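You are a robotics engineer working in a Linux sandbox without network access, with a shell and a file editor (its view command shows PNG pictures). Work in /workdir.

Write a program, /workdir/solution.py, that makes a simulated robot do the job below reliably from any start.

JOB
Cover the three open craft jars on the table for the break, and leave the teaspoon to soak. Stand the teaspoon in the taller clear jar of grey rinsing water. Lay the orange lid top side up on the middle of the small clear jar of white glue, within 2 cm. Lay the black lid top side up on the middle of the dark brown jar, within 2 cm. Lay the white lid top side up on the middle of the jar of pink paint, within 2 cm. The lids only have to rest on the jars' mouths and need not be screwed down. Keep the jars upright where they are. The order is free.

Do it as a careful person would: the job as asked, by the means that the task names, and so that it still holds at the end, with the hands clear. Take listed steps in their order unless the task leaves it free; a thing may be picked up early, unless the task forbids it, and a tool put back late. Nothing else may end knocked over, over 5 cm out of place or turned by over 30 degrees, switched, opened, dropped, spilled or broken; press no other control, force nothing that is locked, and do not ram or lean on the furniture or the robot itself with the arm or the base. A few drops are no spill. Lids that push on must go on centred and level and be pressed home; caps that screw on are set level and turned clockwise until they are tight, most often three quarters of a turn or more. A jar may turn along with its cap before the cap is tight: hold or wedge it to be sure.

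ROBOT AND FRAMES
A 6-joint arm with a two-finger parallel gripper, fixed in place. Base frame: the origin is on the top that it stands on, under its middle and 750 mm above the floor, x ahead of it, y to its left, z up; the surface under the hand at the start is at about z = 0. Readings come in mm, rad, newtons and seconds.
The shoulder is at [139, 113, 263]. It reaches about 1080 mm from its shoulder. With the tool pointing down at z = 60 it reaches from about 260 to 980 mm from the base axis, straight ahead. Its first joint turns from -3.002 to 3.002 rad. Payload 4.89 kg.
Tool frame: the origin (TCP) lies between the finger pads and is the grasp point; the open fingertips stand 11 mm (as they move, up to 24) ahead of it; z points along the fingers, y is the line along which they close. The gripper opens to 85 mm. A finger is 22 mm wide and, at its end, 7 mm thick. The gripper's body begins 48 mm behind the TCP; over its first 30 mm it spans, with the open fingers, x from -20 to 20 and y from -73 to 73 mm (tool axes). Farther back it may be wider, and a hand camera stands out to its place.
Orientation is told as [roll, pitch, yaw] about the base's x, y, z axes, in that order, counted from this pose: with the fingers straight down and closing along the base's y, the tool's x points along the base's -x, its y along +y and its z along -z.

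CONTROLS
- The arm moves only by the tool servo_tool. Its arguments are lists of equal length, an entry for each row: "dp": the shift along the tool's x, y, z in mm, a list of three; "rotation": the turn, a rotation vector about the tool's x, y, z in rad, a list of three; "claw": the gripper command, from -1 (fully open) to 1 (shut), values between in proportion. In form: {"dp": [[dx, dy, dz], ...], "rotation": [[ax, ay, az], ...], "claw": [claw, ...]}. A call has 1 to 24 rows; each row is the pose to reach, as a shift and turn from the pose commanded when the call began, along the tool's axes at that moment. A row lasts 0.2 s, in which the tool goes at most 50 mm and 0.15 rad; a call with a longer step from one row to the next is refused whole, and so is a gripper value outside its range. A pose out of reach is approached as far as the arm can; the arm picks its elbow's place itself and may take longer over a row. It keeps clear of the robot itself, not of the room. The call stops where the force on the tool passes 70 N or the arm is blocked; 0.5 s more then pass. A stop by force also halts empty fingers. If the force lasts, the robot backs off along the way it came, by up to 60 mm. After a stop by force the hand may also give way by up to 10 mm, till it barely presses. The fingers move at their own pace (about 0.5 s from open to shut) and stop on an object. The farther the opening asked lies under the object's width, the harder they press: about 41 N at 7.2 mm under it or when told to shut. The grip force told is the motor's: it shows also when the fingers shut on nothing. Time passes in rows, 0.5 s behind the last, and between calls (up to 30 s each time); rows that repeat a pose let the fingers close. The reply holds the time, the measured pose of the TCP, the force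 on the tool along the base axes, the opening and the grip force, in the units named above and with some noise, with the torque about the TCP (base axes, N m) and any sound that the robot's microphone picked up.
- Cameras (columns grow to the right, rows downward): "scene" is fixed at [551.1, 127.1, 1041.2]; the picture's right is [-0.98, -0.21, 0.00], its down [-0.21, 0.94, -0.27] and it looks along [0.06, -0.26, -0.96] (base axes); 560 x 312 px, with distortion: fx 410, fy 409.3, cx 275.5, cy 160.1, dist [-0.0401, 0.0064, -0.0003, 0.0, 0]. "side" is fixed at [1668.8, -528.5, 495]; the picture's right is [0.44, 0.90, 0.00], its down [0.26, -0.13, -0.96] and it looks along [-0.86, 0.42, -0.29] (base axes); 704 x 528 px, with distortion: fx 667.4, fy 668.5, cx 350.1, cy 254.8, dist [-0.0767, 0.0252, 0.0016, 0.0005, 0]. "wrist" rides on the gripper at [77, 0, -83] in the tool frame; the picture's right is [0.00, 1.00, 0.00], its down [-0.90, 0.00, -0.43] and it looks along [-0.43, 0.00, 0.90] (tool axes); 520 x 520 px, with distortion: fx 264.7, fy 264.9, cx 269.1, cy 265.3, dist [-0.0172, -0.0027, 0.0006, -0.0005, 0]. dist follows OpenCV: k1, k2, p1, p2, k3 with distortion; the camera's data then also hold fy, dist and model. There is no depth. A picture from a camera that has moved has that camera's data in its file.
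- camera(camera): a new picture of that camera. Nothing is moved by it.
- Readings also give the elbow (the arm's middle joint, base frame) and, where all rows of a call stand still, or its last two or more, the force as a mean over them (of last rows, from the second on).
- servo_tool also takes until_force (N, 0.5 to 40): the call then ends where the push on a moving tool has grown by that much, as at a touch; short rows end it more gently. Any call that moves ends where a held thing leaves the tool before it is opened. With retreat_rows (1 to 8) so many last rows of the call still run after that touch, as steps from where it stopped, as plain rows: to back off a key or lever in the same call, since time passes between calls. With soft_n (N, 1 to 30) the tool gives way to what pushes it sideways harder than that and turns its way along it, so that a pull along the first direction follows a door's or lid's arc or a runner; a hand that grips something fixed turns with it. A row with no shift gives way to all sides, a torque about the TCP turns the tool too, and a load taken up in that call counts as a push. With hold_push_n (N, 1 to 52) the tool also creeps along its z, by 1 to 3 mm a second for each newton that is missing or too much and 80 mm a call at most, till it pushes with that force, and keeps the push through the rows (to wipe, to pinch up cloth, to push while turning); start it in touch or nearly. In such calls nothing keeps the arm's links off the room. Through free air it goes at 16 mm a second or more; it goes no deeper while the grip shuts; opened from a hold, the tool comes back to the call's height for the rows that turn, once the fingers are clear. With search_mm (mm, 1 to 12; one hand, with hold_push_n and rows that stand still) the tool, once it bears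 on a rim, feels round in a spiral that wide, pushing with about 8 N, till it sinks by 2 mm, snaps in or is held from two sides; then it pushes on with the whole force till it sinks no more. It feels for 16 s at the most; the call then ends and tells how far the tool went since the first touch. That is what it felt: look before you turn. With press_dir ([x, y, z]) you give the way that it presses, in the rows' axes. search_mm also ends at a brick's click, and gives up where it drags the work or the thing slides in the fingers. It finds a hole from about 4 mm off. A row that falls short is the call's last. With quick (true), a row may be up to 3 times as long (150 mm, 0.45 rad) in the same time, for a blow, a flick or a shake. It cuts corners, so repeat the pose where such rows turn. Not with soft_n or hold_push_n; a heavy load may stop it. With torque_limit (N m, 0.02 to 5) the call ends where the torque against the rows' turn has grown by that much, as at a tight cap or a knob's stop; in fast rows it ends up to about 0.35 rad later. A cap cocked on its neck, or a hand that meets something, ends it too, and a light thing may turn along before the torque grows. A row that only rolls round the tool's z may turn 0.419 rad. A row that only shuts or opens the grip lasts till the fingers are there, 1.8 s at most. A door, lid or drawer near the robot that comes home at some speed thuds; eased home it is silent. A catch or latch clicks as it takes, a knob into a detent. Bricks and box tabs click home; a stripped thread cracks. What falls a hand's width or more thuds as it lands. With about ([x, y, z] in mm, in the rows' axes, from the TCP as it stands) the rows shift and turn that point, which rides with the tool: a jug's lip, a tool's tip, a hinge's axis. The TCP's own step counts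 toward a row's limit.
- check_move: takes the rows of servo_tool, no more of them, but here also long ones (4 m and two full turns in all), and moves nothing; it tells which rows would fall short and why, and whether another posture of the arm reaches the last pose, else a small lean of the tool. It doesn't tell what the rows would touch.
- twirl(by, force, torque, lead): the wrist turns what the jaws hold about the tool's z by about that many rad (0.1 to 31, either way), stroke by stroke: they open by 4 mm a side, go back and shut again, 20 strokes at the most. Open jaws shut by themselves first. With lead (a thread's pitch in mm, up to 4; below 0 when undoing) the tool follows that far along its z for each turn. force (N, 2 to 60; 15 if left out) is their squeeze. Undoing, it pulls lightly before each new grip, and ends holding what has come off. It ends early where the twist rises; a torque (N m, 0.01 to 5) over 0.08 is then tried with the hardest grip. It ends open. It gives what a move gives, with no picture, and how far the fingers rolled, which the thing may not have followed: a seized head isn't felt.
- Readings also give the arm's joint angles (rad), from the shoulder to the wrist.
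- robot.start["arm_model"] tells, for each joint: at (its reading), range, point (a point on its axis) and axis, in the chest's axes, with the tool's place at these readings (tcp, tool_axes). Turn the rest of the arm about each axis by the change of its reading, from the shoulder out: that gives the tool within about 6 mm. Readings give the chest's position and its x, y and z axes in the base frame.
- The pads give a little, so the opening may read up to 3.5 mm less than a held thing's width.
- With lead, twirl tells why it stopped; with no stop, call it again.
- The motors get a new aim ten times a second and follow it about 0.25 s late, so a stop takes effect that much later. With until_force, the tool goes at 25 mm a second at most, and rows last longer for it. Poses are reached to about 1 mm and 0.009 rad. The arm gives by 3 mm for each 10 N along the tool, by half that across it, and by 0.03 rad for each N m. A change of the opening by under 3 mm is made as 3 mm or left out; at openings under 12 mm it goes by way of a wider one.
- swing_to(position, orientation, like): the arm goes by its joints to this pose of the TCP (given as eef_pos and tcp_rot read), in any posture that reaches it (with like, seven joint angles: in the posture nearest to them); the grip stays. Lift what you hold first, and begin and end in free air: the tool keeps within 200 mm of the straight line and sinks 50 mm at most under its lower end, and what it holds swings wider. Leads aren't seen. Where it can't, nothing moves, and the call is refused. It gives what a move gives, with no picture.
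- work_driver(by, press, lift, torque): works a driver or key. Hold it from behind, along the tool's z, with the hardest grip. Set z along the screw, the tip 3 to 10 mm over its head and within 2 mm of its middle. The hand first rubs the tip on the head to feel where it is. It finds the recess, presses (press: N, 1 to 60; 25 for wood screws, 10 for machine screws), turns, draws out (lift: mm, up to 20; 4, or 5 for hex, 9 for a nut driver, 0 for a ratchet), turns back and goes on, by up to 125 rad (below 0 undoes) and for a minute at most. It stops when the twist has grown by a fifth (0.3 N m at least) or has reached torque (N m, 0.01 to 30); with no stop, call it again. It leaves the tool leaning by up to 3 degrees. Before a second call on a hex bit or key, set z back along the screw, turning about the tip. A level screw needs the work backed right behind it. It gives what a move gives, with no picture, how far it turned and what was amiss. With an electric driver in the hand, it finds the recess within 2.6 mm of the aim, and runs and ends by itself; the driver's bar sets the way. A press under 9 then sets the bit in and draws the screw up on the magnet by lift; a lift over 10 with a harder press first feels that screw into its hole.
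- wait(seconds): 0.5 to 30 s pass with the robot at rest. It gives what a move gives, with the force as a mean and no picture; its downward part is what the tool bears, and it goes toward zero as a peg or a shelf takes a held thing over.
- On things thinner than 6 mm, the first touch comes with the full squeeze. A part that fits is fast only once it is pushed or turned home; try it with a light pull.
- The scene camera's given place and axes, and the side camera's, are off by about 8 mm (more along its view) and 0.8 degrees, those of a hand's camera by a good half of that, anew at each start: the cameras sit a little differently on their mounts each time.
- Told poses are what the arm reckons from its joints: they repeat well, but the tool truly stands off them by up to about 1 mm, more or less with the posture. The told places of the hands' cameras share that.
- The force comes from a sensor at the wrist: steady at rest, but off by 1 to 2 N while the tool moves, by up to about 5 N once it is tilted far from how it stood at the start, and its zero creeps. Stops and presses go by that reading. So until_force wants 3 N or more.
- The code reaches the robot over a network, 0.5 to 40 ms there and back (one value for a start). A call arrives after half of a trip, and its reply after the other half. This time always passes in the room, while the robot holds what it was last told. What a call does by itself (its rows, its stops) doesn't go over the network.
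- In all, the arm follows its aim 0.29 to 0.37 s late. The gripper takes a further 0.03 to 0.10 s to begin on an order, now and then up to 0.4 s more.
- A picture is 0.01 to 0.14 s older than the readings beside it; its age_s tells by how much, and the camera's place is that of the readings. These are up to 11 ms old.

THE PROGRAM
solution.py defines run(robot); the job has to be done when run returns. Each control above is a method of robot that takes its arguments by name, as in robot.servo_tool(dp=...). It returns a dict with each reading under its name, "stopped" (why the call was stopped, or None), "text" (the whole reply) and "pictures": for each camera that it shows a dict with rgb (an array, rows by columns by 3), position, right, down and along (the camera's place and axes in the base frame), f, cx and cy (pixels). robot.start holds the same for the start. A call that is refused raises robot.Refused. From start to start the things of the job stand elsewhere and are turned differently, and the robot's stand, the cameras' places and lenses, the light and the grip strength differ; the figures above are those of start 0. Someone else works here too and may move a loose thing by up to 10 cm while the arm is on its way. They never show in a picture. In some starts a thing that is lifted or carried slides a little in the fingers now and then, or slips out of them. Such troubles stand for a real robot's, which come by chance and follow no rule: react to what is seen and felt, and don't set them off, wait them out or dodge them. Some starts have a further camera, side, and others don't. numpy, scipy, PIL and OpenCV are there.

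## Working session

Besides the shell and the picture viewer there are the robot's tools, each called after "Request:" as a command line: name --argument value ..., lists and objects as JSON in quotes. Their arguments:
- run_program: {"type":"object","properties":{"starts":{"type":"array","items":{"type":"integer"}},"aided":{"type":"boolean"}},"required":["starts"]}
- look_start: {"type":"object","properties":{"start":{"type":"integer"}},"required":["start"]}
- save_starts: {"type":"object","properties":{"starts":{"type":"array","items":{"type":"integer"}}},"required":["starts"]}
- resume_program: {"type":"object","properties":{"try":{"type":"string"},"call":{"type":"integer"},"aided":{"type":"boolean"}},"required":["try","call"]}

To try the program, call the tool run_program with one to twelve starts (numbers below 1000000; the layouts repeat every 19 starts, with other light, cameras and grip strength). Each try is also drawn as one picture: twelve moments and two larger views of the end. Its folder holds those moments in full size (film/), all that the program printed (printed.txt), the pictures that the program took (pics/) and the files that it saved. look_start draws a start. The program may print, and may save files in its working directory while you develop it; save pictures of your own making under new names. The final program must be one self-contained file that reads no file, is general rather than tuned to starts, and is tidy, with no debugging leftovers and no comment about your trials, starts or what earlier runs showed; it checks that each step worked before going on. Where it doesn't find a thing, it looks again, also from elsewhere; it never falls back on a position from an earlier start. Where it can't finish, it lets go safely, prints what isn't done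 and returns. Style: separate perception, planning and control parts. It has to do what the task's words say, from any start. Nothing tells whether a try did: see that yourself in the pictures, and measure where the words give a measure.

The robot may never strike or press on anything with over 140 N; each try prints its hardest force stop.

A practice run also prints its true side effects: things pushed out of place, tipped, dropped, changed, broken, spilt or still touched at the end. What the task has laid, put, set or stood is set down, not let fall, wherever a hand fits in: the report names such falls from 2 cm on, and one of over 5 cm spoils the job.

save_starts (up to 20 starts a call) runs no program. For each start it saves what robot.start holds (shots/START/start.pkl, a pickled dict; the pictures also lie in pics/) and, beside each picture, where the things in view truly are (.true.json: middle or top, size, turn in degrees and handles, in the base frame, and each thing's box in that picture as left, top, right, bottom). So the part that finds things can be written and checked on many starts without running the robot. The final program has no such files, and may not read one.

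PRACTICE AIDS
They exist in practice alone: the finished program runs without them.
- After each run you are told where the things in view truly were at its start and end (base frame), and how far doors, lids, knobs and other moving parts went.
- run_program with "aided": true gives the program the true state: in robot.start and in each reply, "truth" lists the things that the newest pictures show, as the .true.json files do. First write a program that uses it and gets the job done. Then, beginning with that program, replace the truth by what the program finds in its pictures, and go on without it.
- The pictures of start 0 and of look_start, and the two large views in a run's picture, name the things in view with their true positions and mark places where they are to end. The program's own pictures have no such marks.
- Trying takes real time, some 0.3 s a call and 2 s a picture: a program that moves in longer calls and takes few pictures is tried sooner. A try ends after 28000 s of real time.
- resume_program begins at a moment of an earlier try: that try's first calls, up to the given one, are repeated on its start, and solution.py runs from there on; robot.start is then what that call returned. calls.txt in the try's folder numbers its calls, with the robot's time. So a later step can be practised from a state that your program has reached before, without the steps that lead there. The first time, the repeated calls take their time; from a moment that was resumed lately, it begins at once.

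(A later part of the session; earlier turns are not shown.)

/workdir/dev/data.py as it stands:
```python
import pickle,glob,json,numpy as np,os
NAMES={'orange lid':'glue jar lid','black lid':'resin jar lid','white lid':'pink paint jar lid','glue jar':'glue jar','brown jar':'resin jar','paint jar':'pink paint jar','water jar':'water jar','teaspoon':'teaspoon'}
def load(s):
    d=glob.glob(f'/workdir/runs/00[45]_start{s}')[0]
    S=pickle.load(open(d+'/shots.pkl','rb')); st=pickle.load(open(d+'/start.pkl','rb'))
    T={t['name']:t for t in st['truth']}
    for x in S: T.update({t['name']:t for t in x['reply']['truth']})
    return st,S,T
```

```bash
cd /workdir && cat src/d_plan.py
```

```text
# ----------------------------------------------------------------------------
# Planning
# ----------------------------------------------------------------------------

class Trouble(Exception):
    """A step did not work out."""


class Arm:
    """Kinematics of the arm with its elbow up and its hand hanging down."""

    def __init__(self, start):
        model = start["arm_model"]
        point, axis = np.array(model["point"]), np.array(model["axis"])
        side = axis[1]
        self.origin = np.array(start["chest position"]) + point[0]
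        self.upper, self.fore = (length(link - side * (link @ side)) for link in (point[3] - point[1], point[4] - point[3]))
        self.offset = (point[5] - point[0]) @ side
        self.wrist = abs((point[6] - point[5]) @ axis[5])
        self.hand = (np.array(model["tcp"]) - point[5]) @ axis[6]
        self.limits = np.array(model["range"])[[0, 1, 3, 4, 5, 6]] + [0.06, -0.06]
        self.limits[2] = 0.25, 2.72             # neither stretched out nor folded onto itself
        self.limits[4] = 0.45, np.pi - 0.45     # clear of the wrist's singular postures

    @staticmethod
    def plane(azimuth):
        return heading(about(UP, azimuth), X), heading(about(UP, azimuth), Y)

    def joints(self, tools):
        """The joint angles for the tool poses, and whether they are within reach."""
        x, z = heading(tools, X), heading(tools, UP)
        wrist = place(tools) - self.hand * z - self.origin
        span = np.maximum(length(wrist * FLAT), self.offset)
        azimuth = np.arctan2(wrist[..., 1], wrist[..., 0]) - np.arcsin(self.offset / span)
        ahead, side = self.plane(azimuth)
        swing = np.arccos(np.clip(dot(z, side), -1, 1))
        pitch = np.arctan2(-dot(z, ahead), -z[..., 2])
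        link = np.cos(pitch)[..., None] * ahead - along(UP, np.sin(pitch))
        out, up = dot(wrist - self.wrist * link, ahead), (wrist - self.wrist * link)[..., 2]
        elbow = np.arccos(np.clip((out ** 2 + up ** 2 - self.upper ** 2 - self.fore ** 2) / (2 * self.upper * self.fore), -1, 1))
        shoulder = np.arctan2(out, up) - np.arctan2(self.fore * np.sin(elbow), self.upper + self.fore * np.cos(elbow))
        roll = np.arctan2(dot(x, np.cross(link, z)), -dot(x, link))
        joints = np.stack([azimuth, shoulder, elbow, shoulder + elbow - pitch, swing, roll], -1)
        return joints, np.all((joints > self.limits[:, 0]) & (joints < self.limits[:, 1]), -1) & (out > 0)

    def chain(self, joints):
        """The tool poses for the joint angles, and the middles of the elbow's and the wrist's housings."""
        def lean(angle):
            return np.sin(angle) * ahead + np.cos(angle) * UP

        ahead, side = self.plane(joints[..., 0])
        shoulder, elbow, bend, swing, roll = (joints[..., index, None] for index in range(1, 6))
        pitch = shoulder + elbow - bend
        link = lean(pitch + np.pi / 2)
        z = np.cos(swing) * side - np.sin(swing) * lean(pitch)
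        x = np.sin(roll) * np.cross(link, z) - np.cos(roll) * link
        top = self.origin + self.upper * lean(shoulder)
        first = top + self.fore * lean(shoulder + elbow)
        second = first + self.offset * side
        third = second + self.wrist * link
        tools = shift(third + self.hand * z)
        tools[..., :3, :3] = np.stack([x, np.cross(z, x), z], -1)
        return tools, np.stack([top + self.offset * side, first, second, third], -2)


def hand_spheres(opening):
    """Spheres (x, y, z, radius) in the tool's frame that stand in for the gripper and its camera."""
    half, tip = opening / 2, fingertip(opening)
    finger = np.array([(x, half + 3.5, tip - 4, 5) for x in (-7, 0, 7)] + [(x, half + 4, tip - 16, 8) for x in (-5, 5)]
                      + [(0, half + 8, tip - 32, 14), (0, half + 8, tip - 52, 20), (0, 50, -72, 24)])
    body = [(0, 0, -75, 30), (0, 0, -120, 42), (0, 0, -160, 44), (0, 0, -200, 46),
            (85, 0, -102, 28), (55, 0, -125, 18), (-45, 0, -103, 25)]
    return np.vstack([finger, finger * (1, -1, 1, 1), body])


def thing_spheres(name):
    """Spheres that stand in for a lid or the spoon, in its own frame."""
    if name == SPOON:
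        stations = np.array([-64, -45, -25, -5, 15, 38, 56])
        return np.column_stack([spoon_spine(stations), np.where(stations > 20, 15, 6)])
    centres = np.vstack([circle(LID_RADIUS - 7, LID_HEIGHT / 2, 12), circle(10.0, LID_HEIGHT / 2, 4)])
    return np.column_stack([centres, np.full(len(centres), 8)])


def cylinder_distance(points, foot, radius, height):
    out, up = length((points - foot) * FLAT) - radius, points[..., 2] - foot[2] - height
    return np.hypot(np.maximum(out, 0), np.maximum(up, 0)) + np.minimum(np.maximum(out, up), 0)


class World:
    """Where the things were last seen, and what the hand holds."""

    def __init__(self):
        self.things = {}
        self.clutter = None
        self.held = self.in_hand = None

    def load(self):
        """Spheres for the held thing, in the tool's frame."""
        if self.held is None:
            return np.zeros((0, 4))
        spheres = thing_spheres(self.held)
        return np.column_stack([carry(self.in_hand, spheres[:, :3]), spheres[:, 3]])

    def footprints(self):
        """Middles and radii of the places that the known things take on the table."""
        for name, pose in self.things.items():
            if name == SPOON:
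                yield from ((centre, 30.0) for centre in carry(pose, thing_spheres(name)[:, :3]))
            else:
                yield place(pose), ROUND[name].radius + 20

    def distance(self, points, without=()):
        """How far the points are from all that stands on the table."""
        gaps = [plate_distance(points), length((points - POST) * FLAT) - POST_RADIUS]
        if self.clutter:
            gaps.append(self.clutter.distance(points))
        for name, pose in self.things.items():
            if name == self.held or name in without:
                continue
            if name == SPOON:
                spheres = thing_spheres(name)
                gaps.append((length(points[..., None, :] - carry(pose, spheres[:, :3])) - spheres[:, 3]).min(-1))
            else:
                radius, height = ROUND[name][:2]
                gaps.append(cylinder_distance(points, place(pose), radius, height + radius * np.sin(slope(pose))))
        return np.min(gaps, axis=0)


class Planner:
    """Ranks poses and routes by the room they leave and by how easily the arm reaches them."""
    HOVER = 105.0       # the height at which the TCP comes and goes over the table

    def __init__(self, arm, world):
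        self.arm, self.world = arm, world

    def clearance(self, tools, opening, without=(), loaded=False):
        """The least gap between the robot and its surroundings, or minus infinity where it does not reach."""
        joints, reached = self.arm.joints(tools)
        spheres = np.vstack([hand_spheres(opening)] + [self.world.load()] * loaded)
        centres = np.concatenate([carry(tools, spheres[:, :3]), self.arm.chain(joints)[1]], -2)
        radii = np.r_[spheres[:, 3], 66, 60, 55, 55]
        gaps = np.minimum(self.world.distance(centres, without), np.where(radii > 15, centres[..., 2], np.inf))
        return np.where(reached, (gaps - radii).min(-1), -np.inf)

    def cost(self, tools, opening, without=(), loaded=False):
        """The cost of each sequence of tool poses; infinite where one of them is out of reach or touches something."""
        gap = self.clearance(tools, opening, without, loaded).min(-1)
        elbow = self.arm.joints(tools)[0][..., 2]
        strain = (np.maximum(0.6 - elbow, 0) + np.maximum(elbow - 2.55, 0)).max(-1)
        return np.where(gap > 2, (np.clip(22 - gap, 0, 22) / 8) ** 2 + 4 * strain, np.inf)

    def travel(self, start, goals):
        return 0.25 * np.abs(self.arm.joints(goals)[0] - self.arm.joints(start)[0]).sum(-1)

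    def approach(self, tools, height=None):
        """Each tool pose at the end of a sequence that comes straight down to it."""
        rise = np.maximum((height or self.HOVER) - tools[..., 2, 3], 30)
        return raised(tools[..., None, :, :], rise[..., None] * (1, 0.5, 0))

    @staticmethod
    def cheapest(options, costs):
        order = np.argsort(costs)[:12]
        return options[order[np.isfinite(costs[order])]]

    # Routes

    def sweep(self, start, goal, fractions, hump):
        """Poses on the way round the base from start to goal, arching upwards by hump."""
        first, last = self.arm.joints(np.array([start, goal]))[0]
        tools = self.arm.chain(first + along(last - first, fractions))[0]
        ends = place(np.array([start, goal])) - self.arm.origin
        polar = np.column_stack([np.arctan2(ends[:, 1], ends[:, 0]), length(ends * FLAT), ends[:, 2]])
        azimuth, radius, height = (polar[0] + along(polar[1] - polar[0], fractions)).T
        height = height + hump * (1 - (2 * fractions - 1) ** 4)
        return moved_to(tools, self.arm.origin + self.arm.plane(azimuth)[0] * radius[:, None] + along(UP, height))

    def route(self, start, goal, opening):
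        """The rows of the lowest route that leaves enough room."""
        fractions, humps = np.linspace(0, 1, 61), np.array([0, 15, 30, 50, 80, 120, 170])
        paths = np.array([self.sweep(start, goal, fractions, hump) for hump in humps])
        gaps = self.clearance(paths, opening, loaded=True)
        wanted = np.minimum(20, np.minimum(gaps[0, 0] + 60 * fractions, gaps[0, -1] + 60 * (1 - fractions)).clip(0))
        lack = (wanted - gaps)[:, 2:-2].max(-1).clip(0)
        best = lack.argmin()
        if lack[best] > 15:
            raise Trouble("no free route")
        steps = inverse(paths[best, :-1]) @ paths[best, 1:]
        rows = np.r_[0, np.cumsum(np.maximum(length(place(steps)) / 42, length(rotation(steps)) / 0.125) + 1e-6)]
        return self.sweep(start, goal, np.interp(eased(rows[-1]), rows, fractions), humps[best])

    # Viewpoints

    def survey(self, aim, swing=0.0):
        """Tool poses whose pictures overlap to cover the table in the direction of aim."""
        frame = shift(self.arm.origin * FLAT) @ about(UP, np.arctan2(*(aim - self.arm.origin)[1::-1]) + swing)
        stations = ((340, -160, 135), (260, -200, 20), (520, -200, 50), (780, -200, 50), (760, 0, 0), (780, 200, -50),
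                    (520, 200, -50), (520, 0, 0), (260, 0, 0), (260, 200, -20), (340, 160, -135))
        for ahead, left, yaw in stations:
            tools = shift(np.array([ahead, left, 280]) + along(X, np.arange(0, 130, 20))) @ about(UP, yaw * DEGREE)
            tools = frame @ tools @ DOWN @ shift(-LENS * X)
            yield from tools[self.clearance(tools, WIDE, loaded=True) > 3][:1]

    def stereo(self, target, height, like, opening):
        """Pairs of tool poses that put the lens at this height, to either side of the target."""
        yaw, pitch, rise = combinations(np.arange(-180, 180, 15) * DEGREE, np.arange(-36, 37, 12) * DEGREE, (0, 40, 80))
        axes = (about(UP, np.arctan2(-like[1, 0], -like[0, 0]) + yaw) @ about(Y, pitch) @ DOWN)[:, None]
        gazes = carry(axes[:, 0], np.array([(-0.1, -0.33, 1), (-0.1, 0.33, 1)]))
        lenses = target + gazes * ((height + rise - target[2])[:, None] / gazes[..., 2])[..., None]
        pairs = shift(lenses) @ axes @ shift(-LENS)
        costs = self.cost(pairs, opening, loaded=True) + self.travel(like, pairs).mean(-1) + 3 * np.abs(pitch) + rise / 40
        return self.cheapest(pairs, costs)

    # Lids

    def lid_grasps(self, lid, pitch):
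        """For each pitch, tool poses all round the lid that take its sides between the fingertips."""
        tip = along(UP, 2 + PAD_HALF_WIDTH * np.abs(np.sin(pitch))) - along(X, 13 * np.sin(pitch))
        grasp = shift(tip) @ about(Y, pitch) @ DOWN @ shift(-fingertip(2 * LID_RADIUS) * UP)
        return lid @ about(UP, np.arange(0, 360, 10) * DEGREE) @ grasp[:, None]

    def lid_pick(self, name, start):
        """Approaches to a lid with a grasp that also serves to lay it on its jar."""
        jar, pitch = JAR_OF[name], np.arange(-40, 41, 10) * DEGREE
        picks = self.approach(self.lid_grasps(self.world.things[name], pitch))
        costs = self.cost(picks, WIDE, (name,)) + self.travel(start, picks[..., 0, :, :])
        if jar in self.world.things:
            seats = self.approach(self.lid_grasps(raised(self.world.things[jar], SEAT_HEIGHT), pitch))
            costs += self.cost(seats, LID_RELEASE, (name, jar)).min(-1, keepdims=True)
        return self.cheapest(picks.reshape(-1, 3, 4, 4), (costs + 3 * np.abs(pitch)[:, None]).ravel())

    def lid_placement(self, seat, start, without):
        """Approaches that bring the held lid level onto this seat."""
        lid = start @ self.world.in_hand
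        level = turn(np.cross(heading(lid, UP), UP) / np.sinc(slope(lid) / np.pi)) @ start
        tools = about(UP, np.arange(0, 360, 10) * DEGREE) @ level
        tools = self.approach(shift(seat - place(tools @ self.world.in_hand)) @ tools)
        return self.cheapest(tools, self.cost(tools, LID_RELEASE, without) + 2 * self.travel(start, tools[:, 0]))

    # The spoon

    @staticmethod
    def spoon_grasps(station, lean, roll, yaw):
        """Tool poses in the spoon's frame that pinch its handle, with the fingertips just clear of the table.

        With yaw zero the camera is over the bowl, and a positive lean points the fingers towards it.
        """
        axes = about(X, roll) @ about(Y, -lean) @ about(UP, yaw + np.pi) @ DOWN
        tips = np.array([(x, y, 0) for x in (-PAD_HALF_WIDTH, PAD_HALF_WIDTH) for y in (-1, 1)])
        tips = tips * (1, SPOON_OPENING / 2 + PAD_THICKNESS, 1)
        spine = spoon_spine(station + 0 * lean)
        depth = np.minimum((spine[..., 2] - 1.5 + carry(axes, tips)[..., 2].min(-1)) / -axes[..., 2, 2], 8)
        corner = np.clip(13 * np.sin(lean) * np.cos(yaw), -6, 6)
        depth = depth + np.abs(corner * np.tan(lean))
        return shift(spine) @ axes @ shift(along(UP, depth - fingertip(8.0)) + along(X, corner))

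    def standing_poses(self):
        """Spoon poses with the bowl's tip on the floor of the water jar and the handle leaning clear of its rim."""
        azimuth, elevation = combinations(np.arange(0, 360, 15) * DEGREE, np.array([62, 68, 75]) * DEGREE)
        beyond = 0.4 * (ROUND[WATER].height - WATER_FLOOR) / np.tan(elevation)
        return (raised(self.world.things[WATER], WATER_FLOOR) @ about(UP, azimuth) @ shift(along(X, beyond))
                @ about(Y, elevation) @ shift(-spoon_spine(SPOON_TIP)))

    def spoon_placement(self, in_hand, start=None):
        """Approaches that stand the spoon in the water jar when it is held like this, and their costs."""
        tools = self.standing_poses() @ inverse(in_hand)
        tools = raised(tools[:, None], np.array([ROUND[WATER].height + 15, 45, 0]))
        costs = 0.3 * self.cost(tools, SPOON_OPENING, (SPOON,)) + self.cost(tools, SPOON_OPENING, (SPOON, WATER))
        costs += 2 * slope(tools[:, 0] @ DOWN) ** 2
        return tools, costs if start is None else costs + self.travel(start, tools[:, 0])

    def standing_grasps(self):
        """Grasps far enough up the handle to stand the spoon in the jar, and what that costs with each."""
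        lean = np.array([15, 22, 30, 38]) * DEGREE
        grasps = self.spoon_grasps(-32.0, lean, 0 * lean, 0 * lean)
        return grasps, np.array([self.spoon_placement(inverse(grasp))[1].min() for grasp in grasps]) + lean

    def spoon_pick(self, start):
        """Approaches to the spoon from which it can go straight into the jar."""
        grasps, costs = self.standing_grasps()
        picks = self.approach(self.world.things[SPOON] @ grasps)
        return self.cheapest(picks, costs + self.cost(picks, SPOON_OPENING, (SPOON,)) + self.travel(start, picks[:, 0]))

    def spoon_fetch(self, start):
        """Approaches to the spoon that only serve to move it to a handier place."""
        station, lean, roll, yaw = combinations([-20, -5, 8], np.arange(-40, 41, 10) * DEGREE,
                                                np.arange(-20, 21, 5) * DEGREE, [0, np.pi])
        picks = self.approach(self.world.things[SPOON] @ self.spoon_grasps(station, lean, roll, yaw))
        costs = np.abs(lean) + 5 * np.abs(roll) + np.abs(station) / 30 + 1.5 * yaw / np.pi
        return self.cheapest(picks, costs + self.cost(picks, SPOON_OPENING, (SPOON,)) + self.travel(start, picks[:, 0]))

    # Setting things aside

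    def free_poses(self, name, near, count=250):
        """Level poses on bare cloth for a lid or the spoon, the nearest and roomiest first."""
        clutter = self.world.clutter
        spots = clutter.grid.points()[::4, ::4][clutter.room[::4, ::4] > 40]
        poses = (shift(spots)[:, None] @ about(UP, np.arange(0, 360, 30) * DEGREE)).reshape(-1, 4, 4)
        spheres = thing_spheres(name)
        centres = carry(poses, spheres[:, :3])
        room = (np.minimum(clutter.room_at(centres), self.world.distance(centres, (name,))) - spheres[:, 3]).min(-1)
        radius = length((place(poses) - self.arm.origin) * FLAT)
        costs = length(place(poses) - near) / 200 + np.clip(45 - room, 0, 45) / 10 + (np.abs(radius - 580) - 180).clip(0) / 30
        order = np.argsort(costs)[:count]
        return poses[order], costs[order]

    def set_aside(self, start, opening):
        """Approaches that lay the held thing on the table, where it is easy to take again."""
        name = self.world.held
        poses, costs = self.free_poses(name, place(start) * FLAT)
        tools = self.approach(poses @ inverse(self.world.in_hand))
        costs = costs + self.cost(tools, opening) + self.travel(start, tools[:, 0])
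        if name == SPOON and WATER in self.world.things:
            grasps, later = self.standing_grasps()
            later = self.cost(self.approach(poses[:, None] @ grasps), SPOON_OPENING) + later
            costs += np.minimum(later.min(-1), 100)
        return self.cheapest(tools, costs)


def eased(rows):
    """Distances, in rows at full pace, at which to set the rows of a move that starts and ends gently."""
    count = int(np.ceil(rows)) + 2
    paces = np.minimum(1, np.minimum(np.arange(1, count + 1), np.arange(count, 0, -1)) / 3)
    return rows * np.cumsum(paces) / paces.sum()
```

```bash
cd /workdir && cat src/e_control.py src/z_dev.py
```

```text
# ----------------------------------------------------------------------------
# Control: the hand
# ----------------------------------------------------------------------------

class Hand:
    """Moves the tool and the gripper, and keeps the newest readings."""
    MOST_ROWS = 24

    def __init__(self, robot):
        self.robot, self.reading = robot, robot.start
        self.commanded = self.tool
        self.asked = self.opening

    @property
    def tool(self):
        roll, pitch, yaw = self.reading["tcp_rot"]
        return shift(self.reading["eef_pos"]) @ about(UP, yaw) @ about(Y, pitch) @ about(X, roll) @ DOWN

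    @property
    def opening(self):
        return self.reading["grip_width"]

    @property
    def holding(self):
        return self.opening > self.asked + 2 and self.reading["grasp_force"] > 5

    def rows(self, poses):
        steps = inverse(self.commanded) @ poses
        turns = rotation(steps)
        for before, now in zip(turns, turns[1:]):
            if length(now - before) > np.pi:    # keep turning the same way past half a turn
                now -= 2 * np.pi * unit(now)
        return {"dp": place(steps).tolist(), "rotation": turns.tolist(),
                "claw": [float(np.clip(1 - 2 * self.asked / WIDE, -1, 1))] * len(poses)}

    def reaches(self, poses):
        reply = self.robot.check_move(**self.rows(poses))
        if reply.get("would fall short"): LOG('check_move', len(poses), reply['text'][:300])  #DEV
        return not reply.get("would fall short")

    def follow(self, poses, **options):
        """Go through the poses, a row each.  Returns why the robot stopped early, if it did."""
        for part in np.array_split(poses, -(-len(poses) // self.MOST_ROWS)):
            self.reading = self.robot.servo_tool(**self.rows(part), **options)
            astray = length(place(self.tool) - place(part[-1])) > 3
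            if self.reading["stopped"] or astray:
                if 'by as much as was asked' not in str(self.reading['stopped']): LOG('follow', self.reading['stopped'], place(self.tool) - place(part[-1]))  #DEV
                self.commanded = self.tool
                return self.reading["stopped"] or "the arm fell short"
            self.commanded = between(part[-1], self.tool, 0.3)
        return None

    def straight(self, goal, pace=25.0, **options):
        step = inverse(self.commanded) @ goal
        rows = max(length(place(step)) / pace, length(rotation(step)) / 0.1, 1e-3)
        return self.follow(between(self.commanded, goal, eased(rows) / rows), **options)

    def feel(self, goal, force=4.0, pace=4.0):
        """Go slowly towards the goal, and stop at a touch.  Returns why it stopped early, if it did."""
        rows = int(length(place(goal) - place(self.commanded)) / pace) + 1
        return self.follow(between(self.commanded, goal, np.arange(1, rows + 1) / rows), until_force=force)

    def wrench(self, pose):
        """Force and torque about the TCP, in N and N mm, while the tool is told to stand at this pose."""
        self.follow(np.array([pose] * 3))
        return np.array([self.reading["wrist_force"], np.multiply(self.reading["wrist_torque"], 1000)])

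    def grip(self, opening):
        self.asked = opening
        self.reading = self.robot.servo_tool(**self.rows(np.array([self.commanded] * 2)))

    def picture(self):
        return self.robot.camera(camera="wrist")["pictures"]["wrist"]


# ----------------------------------------------------------------------------
# Control: the job
# ----------------------------------------------------------------------------

class Job:
    ATTEMPTS = 6
    CLOSE, FAR = 215.0, 340.0       # heights of the lens for a close look and for a look around

    def __init__(self, robot):
        self.hand, self.world = Hand(robot), World()
        self.planner = Planner(Arm(robot.start), self.world)
        self.mount = np.eye(4)
        scene = robot.start["pictures"]["scene"]
        position, direction = np.array(scene["position"]), np.array(scene["along"])
        self.aim = position - direction * position[2] / direction[2]

    # Moving

    def check(self, stopped=None):
        """Raise if the held thing is gone or a move was cut short."""
        world = self.world
        if world.held and not self.hand.holding:
            name, world.held = world.held, None
            pose = self.hand.tool @ world.in_hand
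            world.things[name] = shift(place(pose) * FLAT)
            raise Trouble(f"the {name} slipped out of the fingers")
        if stopped:
            raise Trouble(stopped)

    def go(self, goal):
        self.check(self.hand.follow(self.planner.route(self.hand.commanded, goal, self.hand.opening)))

    def go_to_first(self, options, purpose):
        """Go to the start of the first sequence of poses that the robot can follow, and return that sequence."""
        for poses in options:
            try:
                route = self.planner.route(self.hand.commanded, poses[0], self.hand.opening)
            except Trouble:
                continue
            if self.hand.reaches(np.concatenate([route[::len(route) // 12 + 1], poses])):
                self.check(self.hand.follow(route))
                return poses
            LOG('cannot reach', purpose)  #DEV
        raise Trouble(f"no way to {purpose}")

    def rise(self):
        """Lift the hand straight out from among the things."""
        tool = self.hand.commanded
        if tool[2, 3] < Planner.HOVER - 5:
            self.check(self.hand.straight(raised(tool, Planner.HOVER - tool[2, 3])))

    # Looking

    def look(self):
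        world = self.world
        load = None
        if world.held in JAR_OF:
            load = carry(world.in_hand, OUTLINE[world.held].points * 1.06)
        return View(self.hand.picture(), self.hand.tool, self.hand.opening, self.mount, load)

    def look_at(self, target, height, like=None):
        """Two views of a place, from either side."""
        like = self.hand.commanded if like is None else like
        pairs = self.planner.stereo(target, height, like, self.hand.opening)
        nearer_first = np.argsort(length(place(pairs) - place(self.hand.tool)), -1)
        pair = self.go_to_first(np.take_along_axis(pairs, nearer_first[..., None, None], 1), "look closely")
        views = [self.look()]
        self.go(pair[1])
        views.append(self.look())
        self.world.clutter.carve(views)
        return views

    def survey(self, swing=0.0):
        views = []
        for tool in self.planner.survey(self.aim, swing):
            if self.hand.reaches(tool[None]):
                self.go(tool)
                views.append(self.look())
        return views, Grid([place(view.camera) for view in views] or self.aim, 250, 1.5)

    def take_stock(self):
        """Look over the whole table, calibrate the camera on it and note where everything stands."""
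        self.hand.grip(WIDE)
        views, grid = self.survey()
        mount = calibrate(views)
        if mount is None:
            raise Trouble("too little of the table is in view")
        self.mount = mount
        for name in [*ROUND, SPOON]:
            for pose, score in self.candidates(views, name, grid)[:1]:
                self.world.things[name] = pose
                NOTE('survey', name, pose, score)  #DEV
        self.world.clutter = Clutter(views, self.world.footprints())

    def candidates(self, views, name, grid):
        """Poses and scores of what may be the named thing, leaving out the places of its look-alikes."""
        others = [place(pose) for other, pose in self.world.things.items()
                  if other not in (name, SPOON, self.world.held) and name not in JAR_OF]
        return [(pose, score) for pose, score in find(views, name, grid)
                if score > 0.8 * sure(name) and all(length((place(pose) - other) * FLAT) > 30 for other in others)]

    def guesses(self, name):
        """Places where a thing may be: where it was last, then whatever ever wider looks turn up."""
        if name in self.world.things:
            last = place(self.world.things[name])
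            yield last
            found = self.candidates(self.look_at(last, self.FAR), name, Grid(last, 300, 1.5))
            yield from (place(pose) for pose, _ in found[:2])
        for swing in (0.0, 0.5, -0.5):
            views, grid = self.survey(swing)
            yield from (place(pose) for pose, _ in self.candidates(views, name, grid)[:3])

    def locate(self, name, like=None):
        """Measure a thing's pose from close by, and return the views that show it."""
        top = 10.0 if name == SPOON else ROUND[name].height
        for guess in self.guesses(name):
            for _ in range(3):
                views = self.look_at(guess + top * UP, self.CLOSE + 0.6 * guess[2] + max(top - JAR_HEIGHT, 0), like)
                found = ranked(self.candidates(views, name, Grid(guess, 170, 1.5)), sure(name))
                LOG('found', name, [(place(p), round(float(s), 2)) for p, s in found[:3]])  #DEV
                if not found:
                    break
                self.world.things[name] = pose = found[0][0]
                NOTE('close', name, pose, found[0][1])  #DEV
                centred, guess = length((place(pose) - guess) * FLAT) < 25, place(pose)
                if centred:
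                    return views
        raise Trouble(f"the {name} is nowhere to be seen")

    def confirm(self, name, view):
        """Check in one more view that a thing is still where it was measured."""
        pose, outline = self.world.things[name], OUTLINE[name]
        now = outline.snap([view], pose, SLIDING_AND_TURNING if name == SPOON else SLIDING, swell=0.5)
        NOTE('confirm', name, now, outline.support([view], now))  #DEV
        if outline.support([view], now) < 0.75 * sure(name):
            raise Trouble(f"the {name} has been moved")

    def measure_load(self, views):
        world = self.world
        before = world.in_hand  #DEV
        world.in_hand, score = held_pose(views, world.held, world.in_hand)
        LOG('in hand change', place(world.in_hand) - place(before), rotation(world.in_hand @ inverse(before)) / DEGREE)  #DEV
        NOTE('held', world.held, self.hand.tool @ world.in_hand, score)  #DEV

    # Taking and leaving

    def pick(self, name, options, opening, squeeze, widths):
        hand, world = self.hand, self.world
        hand.grip(opening)
        grasp = self.go_to_first(options, f"grasp the {name}")[-1]
        self.check(hand.straight(raised(grasp, 45)))
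        self.confirm(name, self.look())
        if hand.feel(grasp, force=6.0) and hand.tool[2, 3] > grasp[2, 3] + 2.5:
            raise Trouble(f"the fingers met something above the {name}")
        hand.grip(squeeze)
        LOG('grip', name, hand.opening, hand.reading['grasp_force'], place(hand.tool) - place(grasp), hand.reading['wrist_force'])  #DEV
        if not (hand.holding and widths[0] < hand.opening < widths[1]):
            hand.grip(opening)
            raise Trouble(f"the fingers missed the {name}")
        in_hand = inverse(hand.tool) @ world.things[name]
        world.held, world.in_hand = name, shift(-Y * in_hand[1, 3]) @ in_hand
        self.rise()

    def release(self, opening):
        world = self.world
        world.things[world.held], world.held = self.hand.tool @ world.in_hand, None
        self.hand.grip(opening)

    def set_aside(self):
        """Lay the held thing on a free part of the table."""
        hand = self.hand
        opening = SPOON_OPENING if self.world.held == SPOON else WIDE
        down = self.go_to_first(self.planner.set_aside(hand.commanded, opening), "set it down")[-1]
        self.check(hand.straight(raised(down, 25)))
        hand.feel(raised(down, -6))
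        self.check()
        self.release(opening)
        self.rise()

    # The lids

    def is_covering(self, name):
        lid, jar = self.world.things[name], self.world.things.get(JAR_OF[name])
        return (jar is not None and length((place(lid) - place(jar)) * FLAT) < 10
                and abs(lid[2, 3] - SEAT_HEIGHT) < 4 and slope(lid) < 6 * DEGREE)

    def lay_lid(self, name):
        """Lower the held lid onto its jar.  Returns whether it sank over the rim."""
        hand, world, jar = self.hand, self.world, JAR_OF[name]

        def placements():
            return self.planner.lid_placement(place(world.things[jar]) + SEAT_HEIGHT * UP, hand.commanded, (jar,))

        planned = placements() if jar in world.things else []
        self.measure_load(self.locate(jar, like=planned[0, 0] if len(planned) else None))
        seated = self.go_to_first(placements(), f"reach the {jar}")[-1]
        self.check(hand.straight(raised(seated, 14)))
        self.measure_load([self.look()])
        seated = shift(place(world.things[jar]) + SEAT_HEIGHT * UP - place(seated @ world.in_hand)) @ seated
        free = hand.wrench(raised(seated, 11))
        for _ in range(6):
            touched = hand.feel(raised(seated, -4), pace=2.5)
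            self.check()
            LOG('SEAT', name, bool(touched), place(hand.tool) - place(seated))  #DEV
            if not touched:
                break
            if hand.tool[2, 3] < seated[2, 3] + 2.5:
                return True
            force, torque = hand.wrench(raised(hand.commanded, -1)) - free
            LOG('   wrench', force, torque, np.cross(UP, torque) / max(force[2], 0.1))  #DEV
            if force[2] > 1:
                seated = shift(1.2 * unit(np.cross(UP, torque))) @ seated
                hand.straight(raised(hand.commanded, 3))
                hand.straight(moved_to(seated, place(seated) * FLAT + hand.commanded[2, 3] * UP))
        self.rise()
        return False

    def cover(self, name):
        """One go at laying a lid on its jar; returns whether the jar is then seen to be covered."""
        if self.world.held is None:
            self.locate(name)
            if self.is_covering(name):
                return True
            self.pick(name, self.planner.lid_pick(name, self.hand.commanded), WIDE, 52.0, (58, 68))
        if not any(self.lay_lid(name) for _ in range(3)):
            raise Trouble(f"the {name} does not settle on its jar")
        self.release(LID_RELEASE)
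        self.rise()
        self.locate(name)
        return self.is_covering(name)

    # The spoon

    def soak(self, name):
        hand, world, planner = self.hand, self.world, self.planner
        self.locate(SPOON)
        picks = planner.spoon_pick(hand.commanded)
        if not len(picks):
            self.pick(SPOON, planner.spoon_fetch(hand.commanded), SPOON_OPENING, 0.0, (2, 13))
            self.set_aside()
            return False
        self.pick(SPOON, picks, SPOON_OPENING, 0.0, (2, 13))
        self.measure_load(self.locate(WATER))
        standing = self.go_to_first(planner.cheapest(*planner.spoon_placement(world.in_hand, hand.commanded)), "reach the water jar")[-1]
        view = self.look()
        self.confirm(WATER, view)
        self.measure_load([view])
        self.check(hand.straight(raised(standing, 60)))
        touched = hand.feel(raised(standing, -14), force=3.0)
        self.check()
        LOG('STAND', bool(touched), place(hand.tool) - place(standing))  #DEV
        self.look()  #DEV
        self.release(SPOON_OPENING)
        hand.straight(raised(hand.commanded @ shift(-40 * UP), 40))
        del world.things[SPOON]
        self.look_at(place(world.things[WATER]) + 60 * UP, 290)
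        return True

    def finish(self, step, name):
        for _ in range(self.ATTEMPTS):
            try:
                if step(name):
                    return True
            except Trouble as trouble:
                print(f"{name}: {trouble}")
                self.look()  #DEV
                if self.world.held:
                    self.rise()
                    self.set_aside()
                self.rise()
        return False

    def do(self):
        self.take_stock()
        for name in JAR_OF:
            LOG('RESULT', name, self.finish(self.cover, name))  #DEV
        LOG('RESULT', SPOON, self.finish(self.soak, SPOON))  #DEV


def run(robot):
    robot = SPY(robot)  #DEV
    Job(robot).do()

import pickle, time, traceback
np.set_printoptions(precision=1, suppress=True, linewidth=250)
TRUE = {'orange lid':'glue jar lid','black lid':'resin jar lid','white lid':'pink paint jar lid','glue jar':'glue jar','brown jar':'resin jar','paint jar':'pink paint jar','water jar':'water jar','teaspoon':'teaspoon'}
STATE = dict(t=0, n=0, truth={}, shots=[], last=None, lines=[], job=None, calls=0)
def LOG(*a):
    import io; f=io.StringIO(); print(f"[{STATE['t']:.0f}s c{STATE['calls']} p{STATE['n']-1}]", *a, file=f); STATE['lines'].append(f.getvalue())
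def NOTE(tag, name, pose, score):
    t = STATE['truth'].get(TRUE[name]); mid = place(pose @ shift(UP * (7 if name == SPOON else ROUND[name].height / 2)))
    LOG(tag, name, mid, f'slope {slope(pose)/DEGREE:.1f} score {score:.2f}', *(() if t is None else ('ERR', mid - t['centre'], 'tilt', t.get('tilt'))))
class SPY:
    def __init__(s, robot): s.robot = robot; s.start = robot.start; s.Refused = robot.Refused; STATE['last'] = robot.start
    def __getattr__(s, k):
        def call(**kw):
            r = getattr(s.robot, k)(**kw); STATE['calls'] += 1
            if 'eef_pos' in r: STATE['t'] = r['t']; STATE['last'] = r
            if r.get('sound') or 'sound' in r['text']: LOG('SOUND', r['text'][-200:])
            for t in r.get('truth') or []:
                o = STATE['truth'].get(t['name']); STATE['truth'][t['name']] = t; j = STATE['job']
                if o and t['name'] in TRUE.values() and np.abs(np.subtract(o['centre'], t['centre'])).max() > 3 and t['name'] != TRUE.get(j.world.held): LOG('TRUTH moved', t['name'], o['centre'], t)
            if k == 'camera':
                STATE['n'] += 1; j = STATE['job']; p = dict(r['pictures']['wrist']); p['rgb'] = cv2.imencode('.png', p['rgb'])[1]
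                STATE['shots'].append(dict(pic=p, tool=j.hand.tool, opening=j.hand.opening, held=j.world.held, in_hand=j.world.in_hand, things=dict(j.world.things), truth=dict(STATE['truth']), t=STATE['t']))
            return r
        return call
_init = Job.__init__
def _new(s, robot): STATE['job'] = s; _init(s, robot)
Job.__init__ = _new
_print = print
def print(*a, **k):
    if 'file' in k: return _print(*a, **k)
    LOG('PRINT', *a); _print(*a, **k)
_run = run
def run(robot):
    t = time.process_time()
    try: _run(robot)
    except Exception: LOG('CRASH', traceback.format_exc()); _print(traceback.format_exc()[-700:])
    LOG('END cpu', round(time.process_time() - t))
    open('log.txt', 'w').write(''.join(STATE['lines']))
    pickle.dump(dict(shots=STATE['shots'], mount=STATE['job'].mount, start={k: v for k, v in robot.start.items()}), open('dev.pkl', 'wb'))
```

```bash
cd /workdir && cat lg.sh ld.py; for s in 3 4 5; do echo == $s; grep -n -i -E "spoon|STAND|water" runs/009_start$s/log.txt | cut -c1-260; done
```

```text
#!/bin/bash
# lg.sh RUNPREFIX pattern
for d in /workdir/runs/$1*; do echo "== $(basename $d)"; grep -E "$2" $d/log.txt | cut -c1-${3:-220}; done
import sys,pickle,time,glob,json; sys.path.insert(0,'/workdir/dev')
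for _f in sorted(glob.glob('/workdir/src/[a-y]_*.py')): exec(compile(open(_f).read(),_f,'exec'))
np.set_printoptions(precision=2,suppress=True,linewidth=200)
from data import *; from show import sheet
def tool_of(r):
    T=shift(r['eef_pos']); T[:3,:3]=Rotation.from_euler('xyz',r['tcp_rot']).as_matrix(); return T@DOWN
try: M=pickle.load(open('/workdir/mounts2.pkl','rb'))
except Exception: M={}
def mk(x,m): 
    v=View(x['pic'],tool_of(x['last']),x['last']['grip_width'],m); v.tag=x['tag']; return v
def views(s):
    st,S,T=load(s)
    return st,[mk(x,M.get(s,np.eye(4))) for x in S],T
def u8(im): return (np.clip(im[:,:,::-1],0,1)*255).astype(np.uint8).copy()
TRUE=NAMES
def devrun(d):
    D=pickle.load(open(f'/workdir/runs/{d}/dev.pkl','rb')); return D
def dview(D,i,mask=False):
    x=D['shots'][i]; p=dict(x['pic']); p['rgb']=cv2.imdecode(p['rgb'],1)
    load=carry(x['in_hand'],OUTLINE[x['held']].points*1.06) if mask and x['held'] in JAR_OF else None
    return View(p,x['tool'],x['opening'],D['mount'],load)
def zoom(v,items,centre,half=90,k=3,gamma=1):
    im=cv2.resize(u8(v.rgb**gamma),None,fx=k,fy=k,interpolation=cv2.INTER_CUBIC)
    for (o,p),col in zip(items,[(0,255,0),(0,0,255),(255,255,0)]):
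        px,_=o.trace(v,p)
        for q in px: cv2.circle(im,tuple(np.int32(np.rint((q+.5)*k-.5)).tolist()),1,col,-1)
    im=np.pad(im,((half*k,)*2,(half*k,)*2,(0,0))); u,w=np.int32(np.clip(v.project(centre),0,519)*k)
    return im[w:w+2*half*k,u:u+2*half*k]
== 3
7:[32s c34 p10] survey water jar [ 350.9 -560.3   40. ] slope 0.0 score 0.58 ERR [-0.1  0.7  0. ] tilt 0
8:[32s c34 p10] survey teaspoon [ 642.3 -621.2    7. ] slope 0.0 score 0.62 ERR [-1.7  0.8 -0. ] tilt 0
53:[150s c134 p36] found teaspoon [(array([ 642.3, -621.7,    0. ]), 0.63)]
54:[150s c134 p36] close teaspoon [ 642.3 -621.7    7. ] slope 0.0 score 0.63 ERR [-1.7  0.3  0. ] tilt 0
55:[161s c140 p37] confirm teaspoon [ 642.2 -621.5    7. ] slope 0.0 score 0.78 ERR [-1.8  0.5  0. ] tilt 0
56:[164s c141 p37] TRUTH moved teaspoon [644.0, -622.0, 7.0] {'name': 'teaspoon', 'centre': [699.0, -646.0, 7.0], 'size': [140.0, 29.0, 14.0], 'yaw': -152.0, 'tilt': 13, 'foot_top_z': [-3.0, 18.0], 'handles': [[716.0, -636.0, 7.0]]}
57:[166s c142 p37] grip teaspoon 0.0 25.8 [ 0.  -0.4 -0. ] [-0.4, 1.0, 0.8]
58:[167s c143 p37] PRINT teaspoon: the fingers missed the teaspoon
59:[173s c150 p40] found teaspoon [(array([ 697.4, -645.3,    0. ]), 0.63), (array([ 697.4, -645.3,    0. ]), 0.63)]
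60:[173s c150 p40] close teaspoon [ 697.4 -645.3    7. ] slope 0.0 score 0.63 ERR [-1.6  0.7 -0. ] tilt 13
61:[178s c155 p42] found teaspoon [(array([ 697.7, -645.5,    0. ]), 0.58), (array([ 696.9, -645.8,    0. ]), 0.56)]
62:[178s c155 p42] close teaspoon [ 697.7 -645.5    7. ] slope 0.0 score 0.58 ERR [-1.3  0.5  0. ] tilt 13
63:[185s c160 p43] confirm teaspoon [ 697.7 -645.1    7. ] slope 0.0 score 0.69 ERR [-1.3  0.9  0. ] tilt 13
64:[189s c162 p43] TRUTH moved teaspoon [699.0, -646.0, 7.0] {'name': 'teaspoon', 'centre': [698.0, -643.0, 11.0], 'size': [140.0, 29.0, 14.0], 'yaw': -161.0, 'tilt': 81, 'foot_top_z': [-10.0, 33.0], 'handles': [[716.0, -636.0, 9.0]]}
65:[189s c162 p43] grip teaspoon 3.3 26.4 [ 0.1 -0.4 -0. ] [-0.3, -0.7, 0.9]
66:[198s c168 p43] TRUTH moved teaspoon [567.0, -561.0, 10.0] {'name': 'teaspoon', 'centre': [564.0, -556.0, 7.0], 'size': [140.0, 29.0, 14.0], 'yaw': -168.0, 'tilt': 13, 'foot_top_z': [-3.0, 18.0], 'handles': [[583.0, -552.0, 7.0]]}
67:[204s c174 p45] found teaspoon []
68:[215s c184 p49] found teaspoon [(array([ 561.9, -555.9,    0. ]), 0.72)]
69:[215s c184 p49] close teaspoon [ 561.9 -555.9    7. ] slope 0.0 score 0.72 ERR [-2.1  0.1 -0. ] tilt 13
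70:[221s c189 p50] confirm teaspoon [ 561.3 -556.2    7. ] slope 0.0 score 0.52 ERR [-2.7 -0.2 -0. ] tilt 13
71:[226s c191 p50] grip teaspoon 7.9 32.1 [-0.  -0.6 -0.3] [-0.8, -0.3, 1.4]
73:[229s c194 p50] PRINT teaspoon: the teaspoon slipped out of the fingers
74:[233s c200 p53] found teaspoon [(array([ 557.5, -535.8,    0. ]), 0.59)]
75:[233s c200 p53] close teaspoon [ 557.5 -535.8    7. ] slope 0.0 score 0.59 ERR [-1.5  1.2 -0. ] tilt 18
76:[237s c205 p55] found teaspoon []
77:[248s c215 p59] found teaspoon []
78:[253s c220 p61] found teaspoon []
79:[298s c258 p74] found teaspoon [(array([ 557.7, -535.9,    0. ]), 0.68)]
80:[298s c258 p74] close teaspoon [ 557.7 -535.9    7. ] slope 0.0 score 0.68 ERR [-1.3  1.1 -0. ] tilt 18
81:[309s c264 p75] confirm teaspoon [ 556.6 -536.     7. ] slope 0.0 score 0.68 ERR [-2.4  1.  -0. ] tilt 18
82:[314s c266 p75] grip teaspoon 7.9 31.9 [-0.  -0.   0.1] [-1.0, 0.7, 1.1]
83:[320s c272 p77] found water jar [(array([ 350.7, -559.8,    0. ]), 0.65)]
84:[320s c272 p77] close water jar [ 350.7 -559.8   40. ] slope 0.0 score 0.65 ERR [-0.3  1.2  0. ] tilt 0
86:[320s c272 p77] held teaspoon [ 356.1 -638.   147. ] slope 39.7 score 0.63 ERR [  2.1  -0.  -15. ] tilt 43
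87:[322s c275 p78] confirm water jar [ 351.9 -560.7   40. ] slope 0.0 score 0.57 ERR [0.9 0.3 0. ] tilt 0
89:[322s c275 p78] held teaspoon [ 369.4 -569.8  158.7] slope 60.8 score 0.62 ERR [  8.4  -2.8 -13.3] tilt 63
90:[329s c277 p78] STAND True [  0.4  -0.1 -13.4]
91:[330s c279 p79] TRUTH moved teaspoon [361.0, -567.0, 64.0] {'name': 'teaspoon', 'centre': [362.0, -568.0, 59.0], 'size': [140.0, 29.0, 14.0], 'yaw': 152.0, 'tilt': 53, 'foot_top_z': [-2.0, 120.0], 'handles': [[373.0, -573.0, 74.0]]}
92:[336s c285 p81] RESULT teaspoon True
== 4
7:[34s c34 p10] survey water jar [ 693.6 -222.4   40. ] slope 0.0 score 0.56 ERR [-0.4 -0.4  0. ] tilt 0
8:[34s c34 p10] survey teaspoon [939.4 -48.3   7. ] slope 0.0 score 0.65 ERR [-0.6 -1.3 -0. ] tilt 0
51:[150s c132 p36] found teaspoon [(array([939.4, -48.3,   0. ]), 0.64), (array([939.4, -48.3,   0. ]), 0.6)]
52:[150s c132 p36] close teaspoon [939.4 -48.3   7. ] slope 0.0 score 0.64 ERR [-0.6 -1.3  0. ] tilt 0
53:[164s c138 p37] confirm teaspoon [939.6 -48.2   7. ] slope 0.0 score 0.70 ERR [-0.4 -1.2  0. ] tilt 0
54:[167s c139 p37] TRUTH moved teaspoon [940.0, -47.0, 7.0] {'name': 'teaspoon', 'centre': [989.0, -25.0, 7.0], 'size': [140.0, 29.0, 14.0], 'yaw': -73.0, 'tilt': 13, 'foot_top_z': [-3.0, 18.0], 'handles': [[984.0, -6.0, 7.0]]}
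55:[168s c140 p37] grip teaspoon 0.0 28.2 [-0.2  0.3  0. ] [-0.7, -0.5, -1.3]
56:[169s c141 p37] PRINT teaspoon: the fingers missed the teaspoon
57:[176s c148 p40] found teaspoon [(array([988.6, -26.1,   0. ]), 0.66), (array([988.6, -26.1,   0. ]), 0.64)]
58:[176s c148 p40] close teaspoon [988.6 -26.1   7. ] slope 0.0 score 0.66 ERR [-0.4 -1.1 -0. ] tilt 13
59:[181s c153 p42] found teaspoon [(array([988.7, -25.5,   0. ]), 0.66), (array([988.9, -25.7,   0. ]), 0.65)]
60:[181s c153 p42] close teaspoon [988.7 -25.5   7. ] slope 0.0 score 0.66 ERR [-0.3 -0.5 -0. ] tilt 13
61:[187s c158 p43] confirm teaspoon [988.4 -25.5   7. ] slope 0.0 score 0.67 ERR [-0.6 -0.5 -0. ] tilt 13
62:[191s c160 p43] grip teaspoon 8.2 34.6 [-0.4  0.  -0.4] [-0.7, -0.4, -1.8]
63:[198s c166 p45] found water jar [(array([ 693.5, -222.1,    0. ]), 0.66)]
64:[198s c166 p45] close water jar [ 693.5 -222.1   40. ] slope 0.0 score 0.66 ERR [-0.5 -0.1  0. ] tilt 0
66:[198s c166 p45] held teaspoon [ 634.6 -179.9  167.7] slope 50.9 score 0.64 ERR [-1.4 -7.9  6.7] tilt 41
67:[200s c169 p46] confirm water jar [ 693.7 -222.4   40. ] slope 0.0 score 0.55 ERR [-0.3 -0.4  0. ] tilt 0
69:[200s c169 p46] held teaspoon [ 701.2 -209.4  165.5] slope 73.3 score 0.65 ERR [-4.8 -7.4  2.5] tilt 64
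70:[206s c171 p46] STAND True [ 0.3 -0.6 -6.9]
71:[213s c179 p49] RESULT teaspoon True
== 5
7:[34s c34 p10] survey water jar [ 791.4 -188.8   40. ] slope 0.0 score 0.52 ERR [-0.6  0.2  0. ] tilt 0
8:[34s c34 p10] survey teaspoon [958.1 -55.2   7. ] slope 0.0 score 0.59 ERR [ 0.1 -0.2 -0. ] tilt 0
53:[156s c136 p36] found teaspoon [(array([958.2, -55.5,   0. ]), 0.8), (array([958.1, -55.5,   0. ]), 0.79)]
54:[156s c136 p36] close teaspoon [958.2 -55.5   7. ] slope 0.0 score 0.80 ERR [ 0.2 -0.5 -0. ] tilt 0
55:[171s c142 p37] confirm teaspoon [958.4 -56.    7. ] slope 0.0 score 0.68 ERR [ 0.4 -1.   0. ] tilt 0
56:[175s c144 p37] grip teaspoon 8.2 26.4 [ 0.7 -0.1  0. ] [-0.2, -1.1, 0.3]
58:[179s c147 p37] PRINT teaspoon: the teaspoon slipped out of the fingers
59:[182s c153 p40] found teaspoon []
60:[232s c196 p55] found teaspoon []
61:[278s c234 p68] found teaspoon [(array([885.1, -63.8,   0. ]), 0.74)]
62:[278s c234 p68] close teaspoon [885.1 -63.8   7. ] slope 0.0 score 0.74 ERR [ 0.1 -0.8  0. ] tilt 13
63:[292s c240 p69] confirm teaspoon [884.8 -63.7   7. ] slope 0.0 score 0.70 ERR [-0.2 -0.7  0. ] tilt 13
64:[296s c242 p69] grip teaspoon 2.7 20.8 [ 0.5 -0.1  5.6] [-1.0, -0.4, 8.9]
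65:[302s c248 p71] found water jar [(array([ 791.3, -188.7,    0. ]), 0.65)]
66:[302s c248 p71] close water jar [ 791.3 -188.7   40. ] slope 0.0 score 0.65 ERR [-0.7  0.3  0. ] tilt 0
68:[302s c248 p71] held teaspoon [ 712.3 -198.1  156.2] slope 40.8 score 0.00 ERR [ 0.3  4.9 -2.8] tilt 89
69:[306s c251 p72] confirm water jar [ 791.4 -188.7   40. ] slope 0.0 score 0.59 ERR [-0.6  0.3  0. ] tilt 0
71:[306s c251 p72] held teaspoon [ 797.4 -177.4  168.5] slope 61.2 score 0.33 ERR [ 3.4 -1.4  5.5] tilt 98
73:[311s c253 p72] PRINT teaspoon: the teaspoon slipped out of the fingers
74:[315s c259 p75] found teaspoon []
75:[363s c302 p90] found teaspoon []
78:[425s c364 p110] PRINT teaspoon: the teaspoon is nowhere to be seen
79:[434s c370 p113] found teaspoon []
81:[480s c412 p127] found teaspoon []
84:[541s c474 p147] PRINT teaspoon: the teaspoon is nowhere to be seen
85:[550s c480 p150] found teaspoon []
87:[595s c522 p164] found teaspoon []
90:[657s c584 p184] PRINT teaspoon: the teaspoon is nowhere to be seen
91:[666s c590 p187] found teaspoon []
93:[711s c632 p201] found teaspoon []
96:[772s c694 p221] PRINT teaspoon: the teaspoon is nowhere to be seen
97:[772s c695 p222] RESULT teaspoon False
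```

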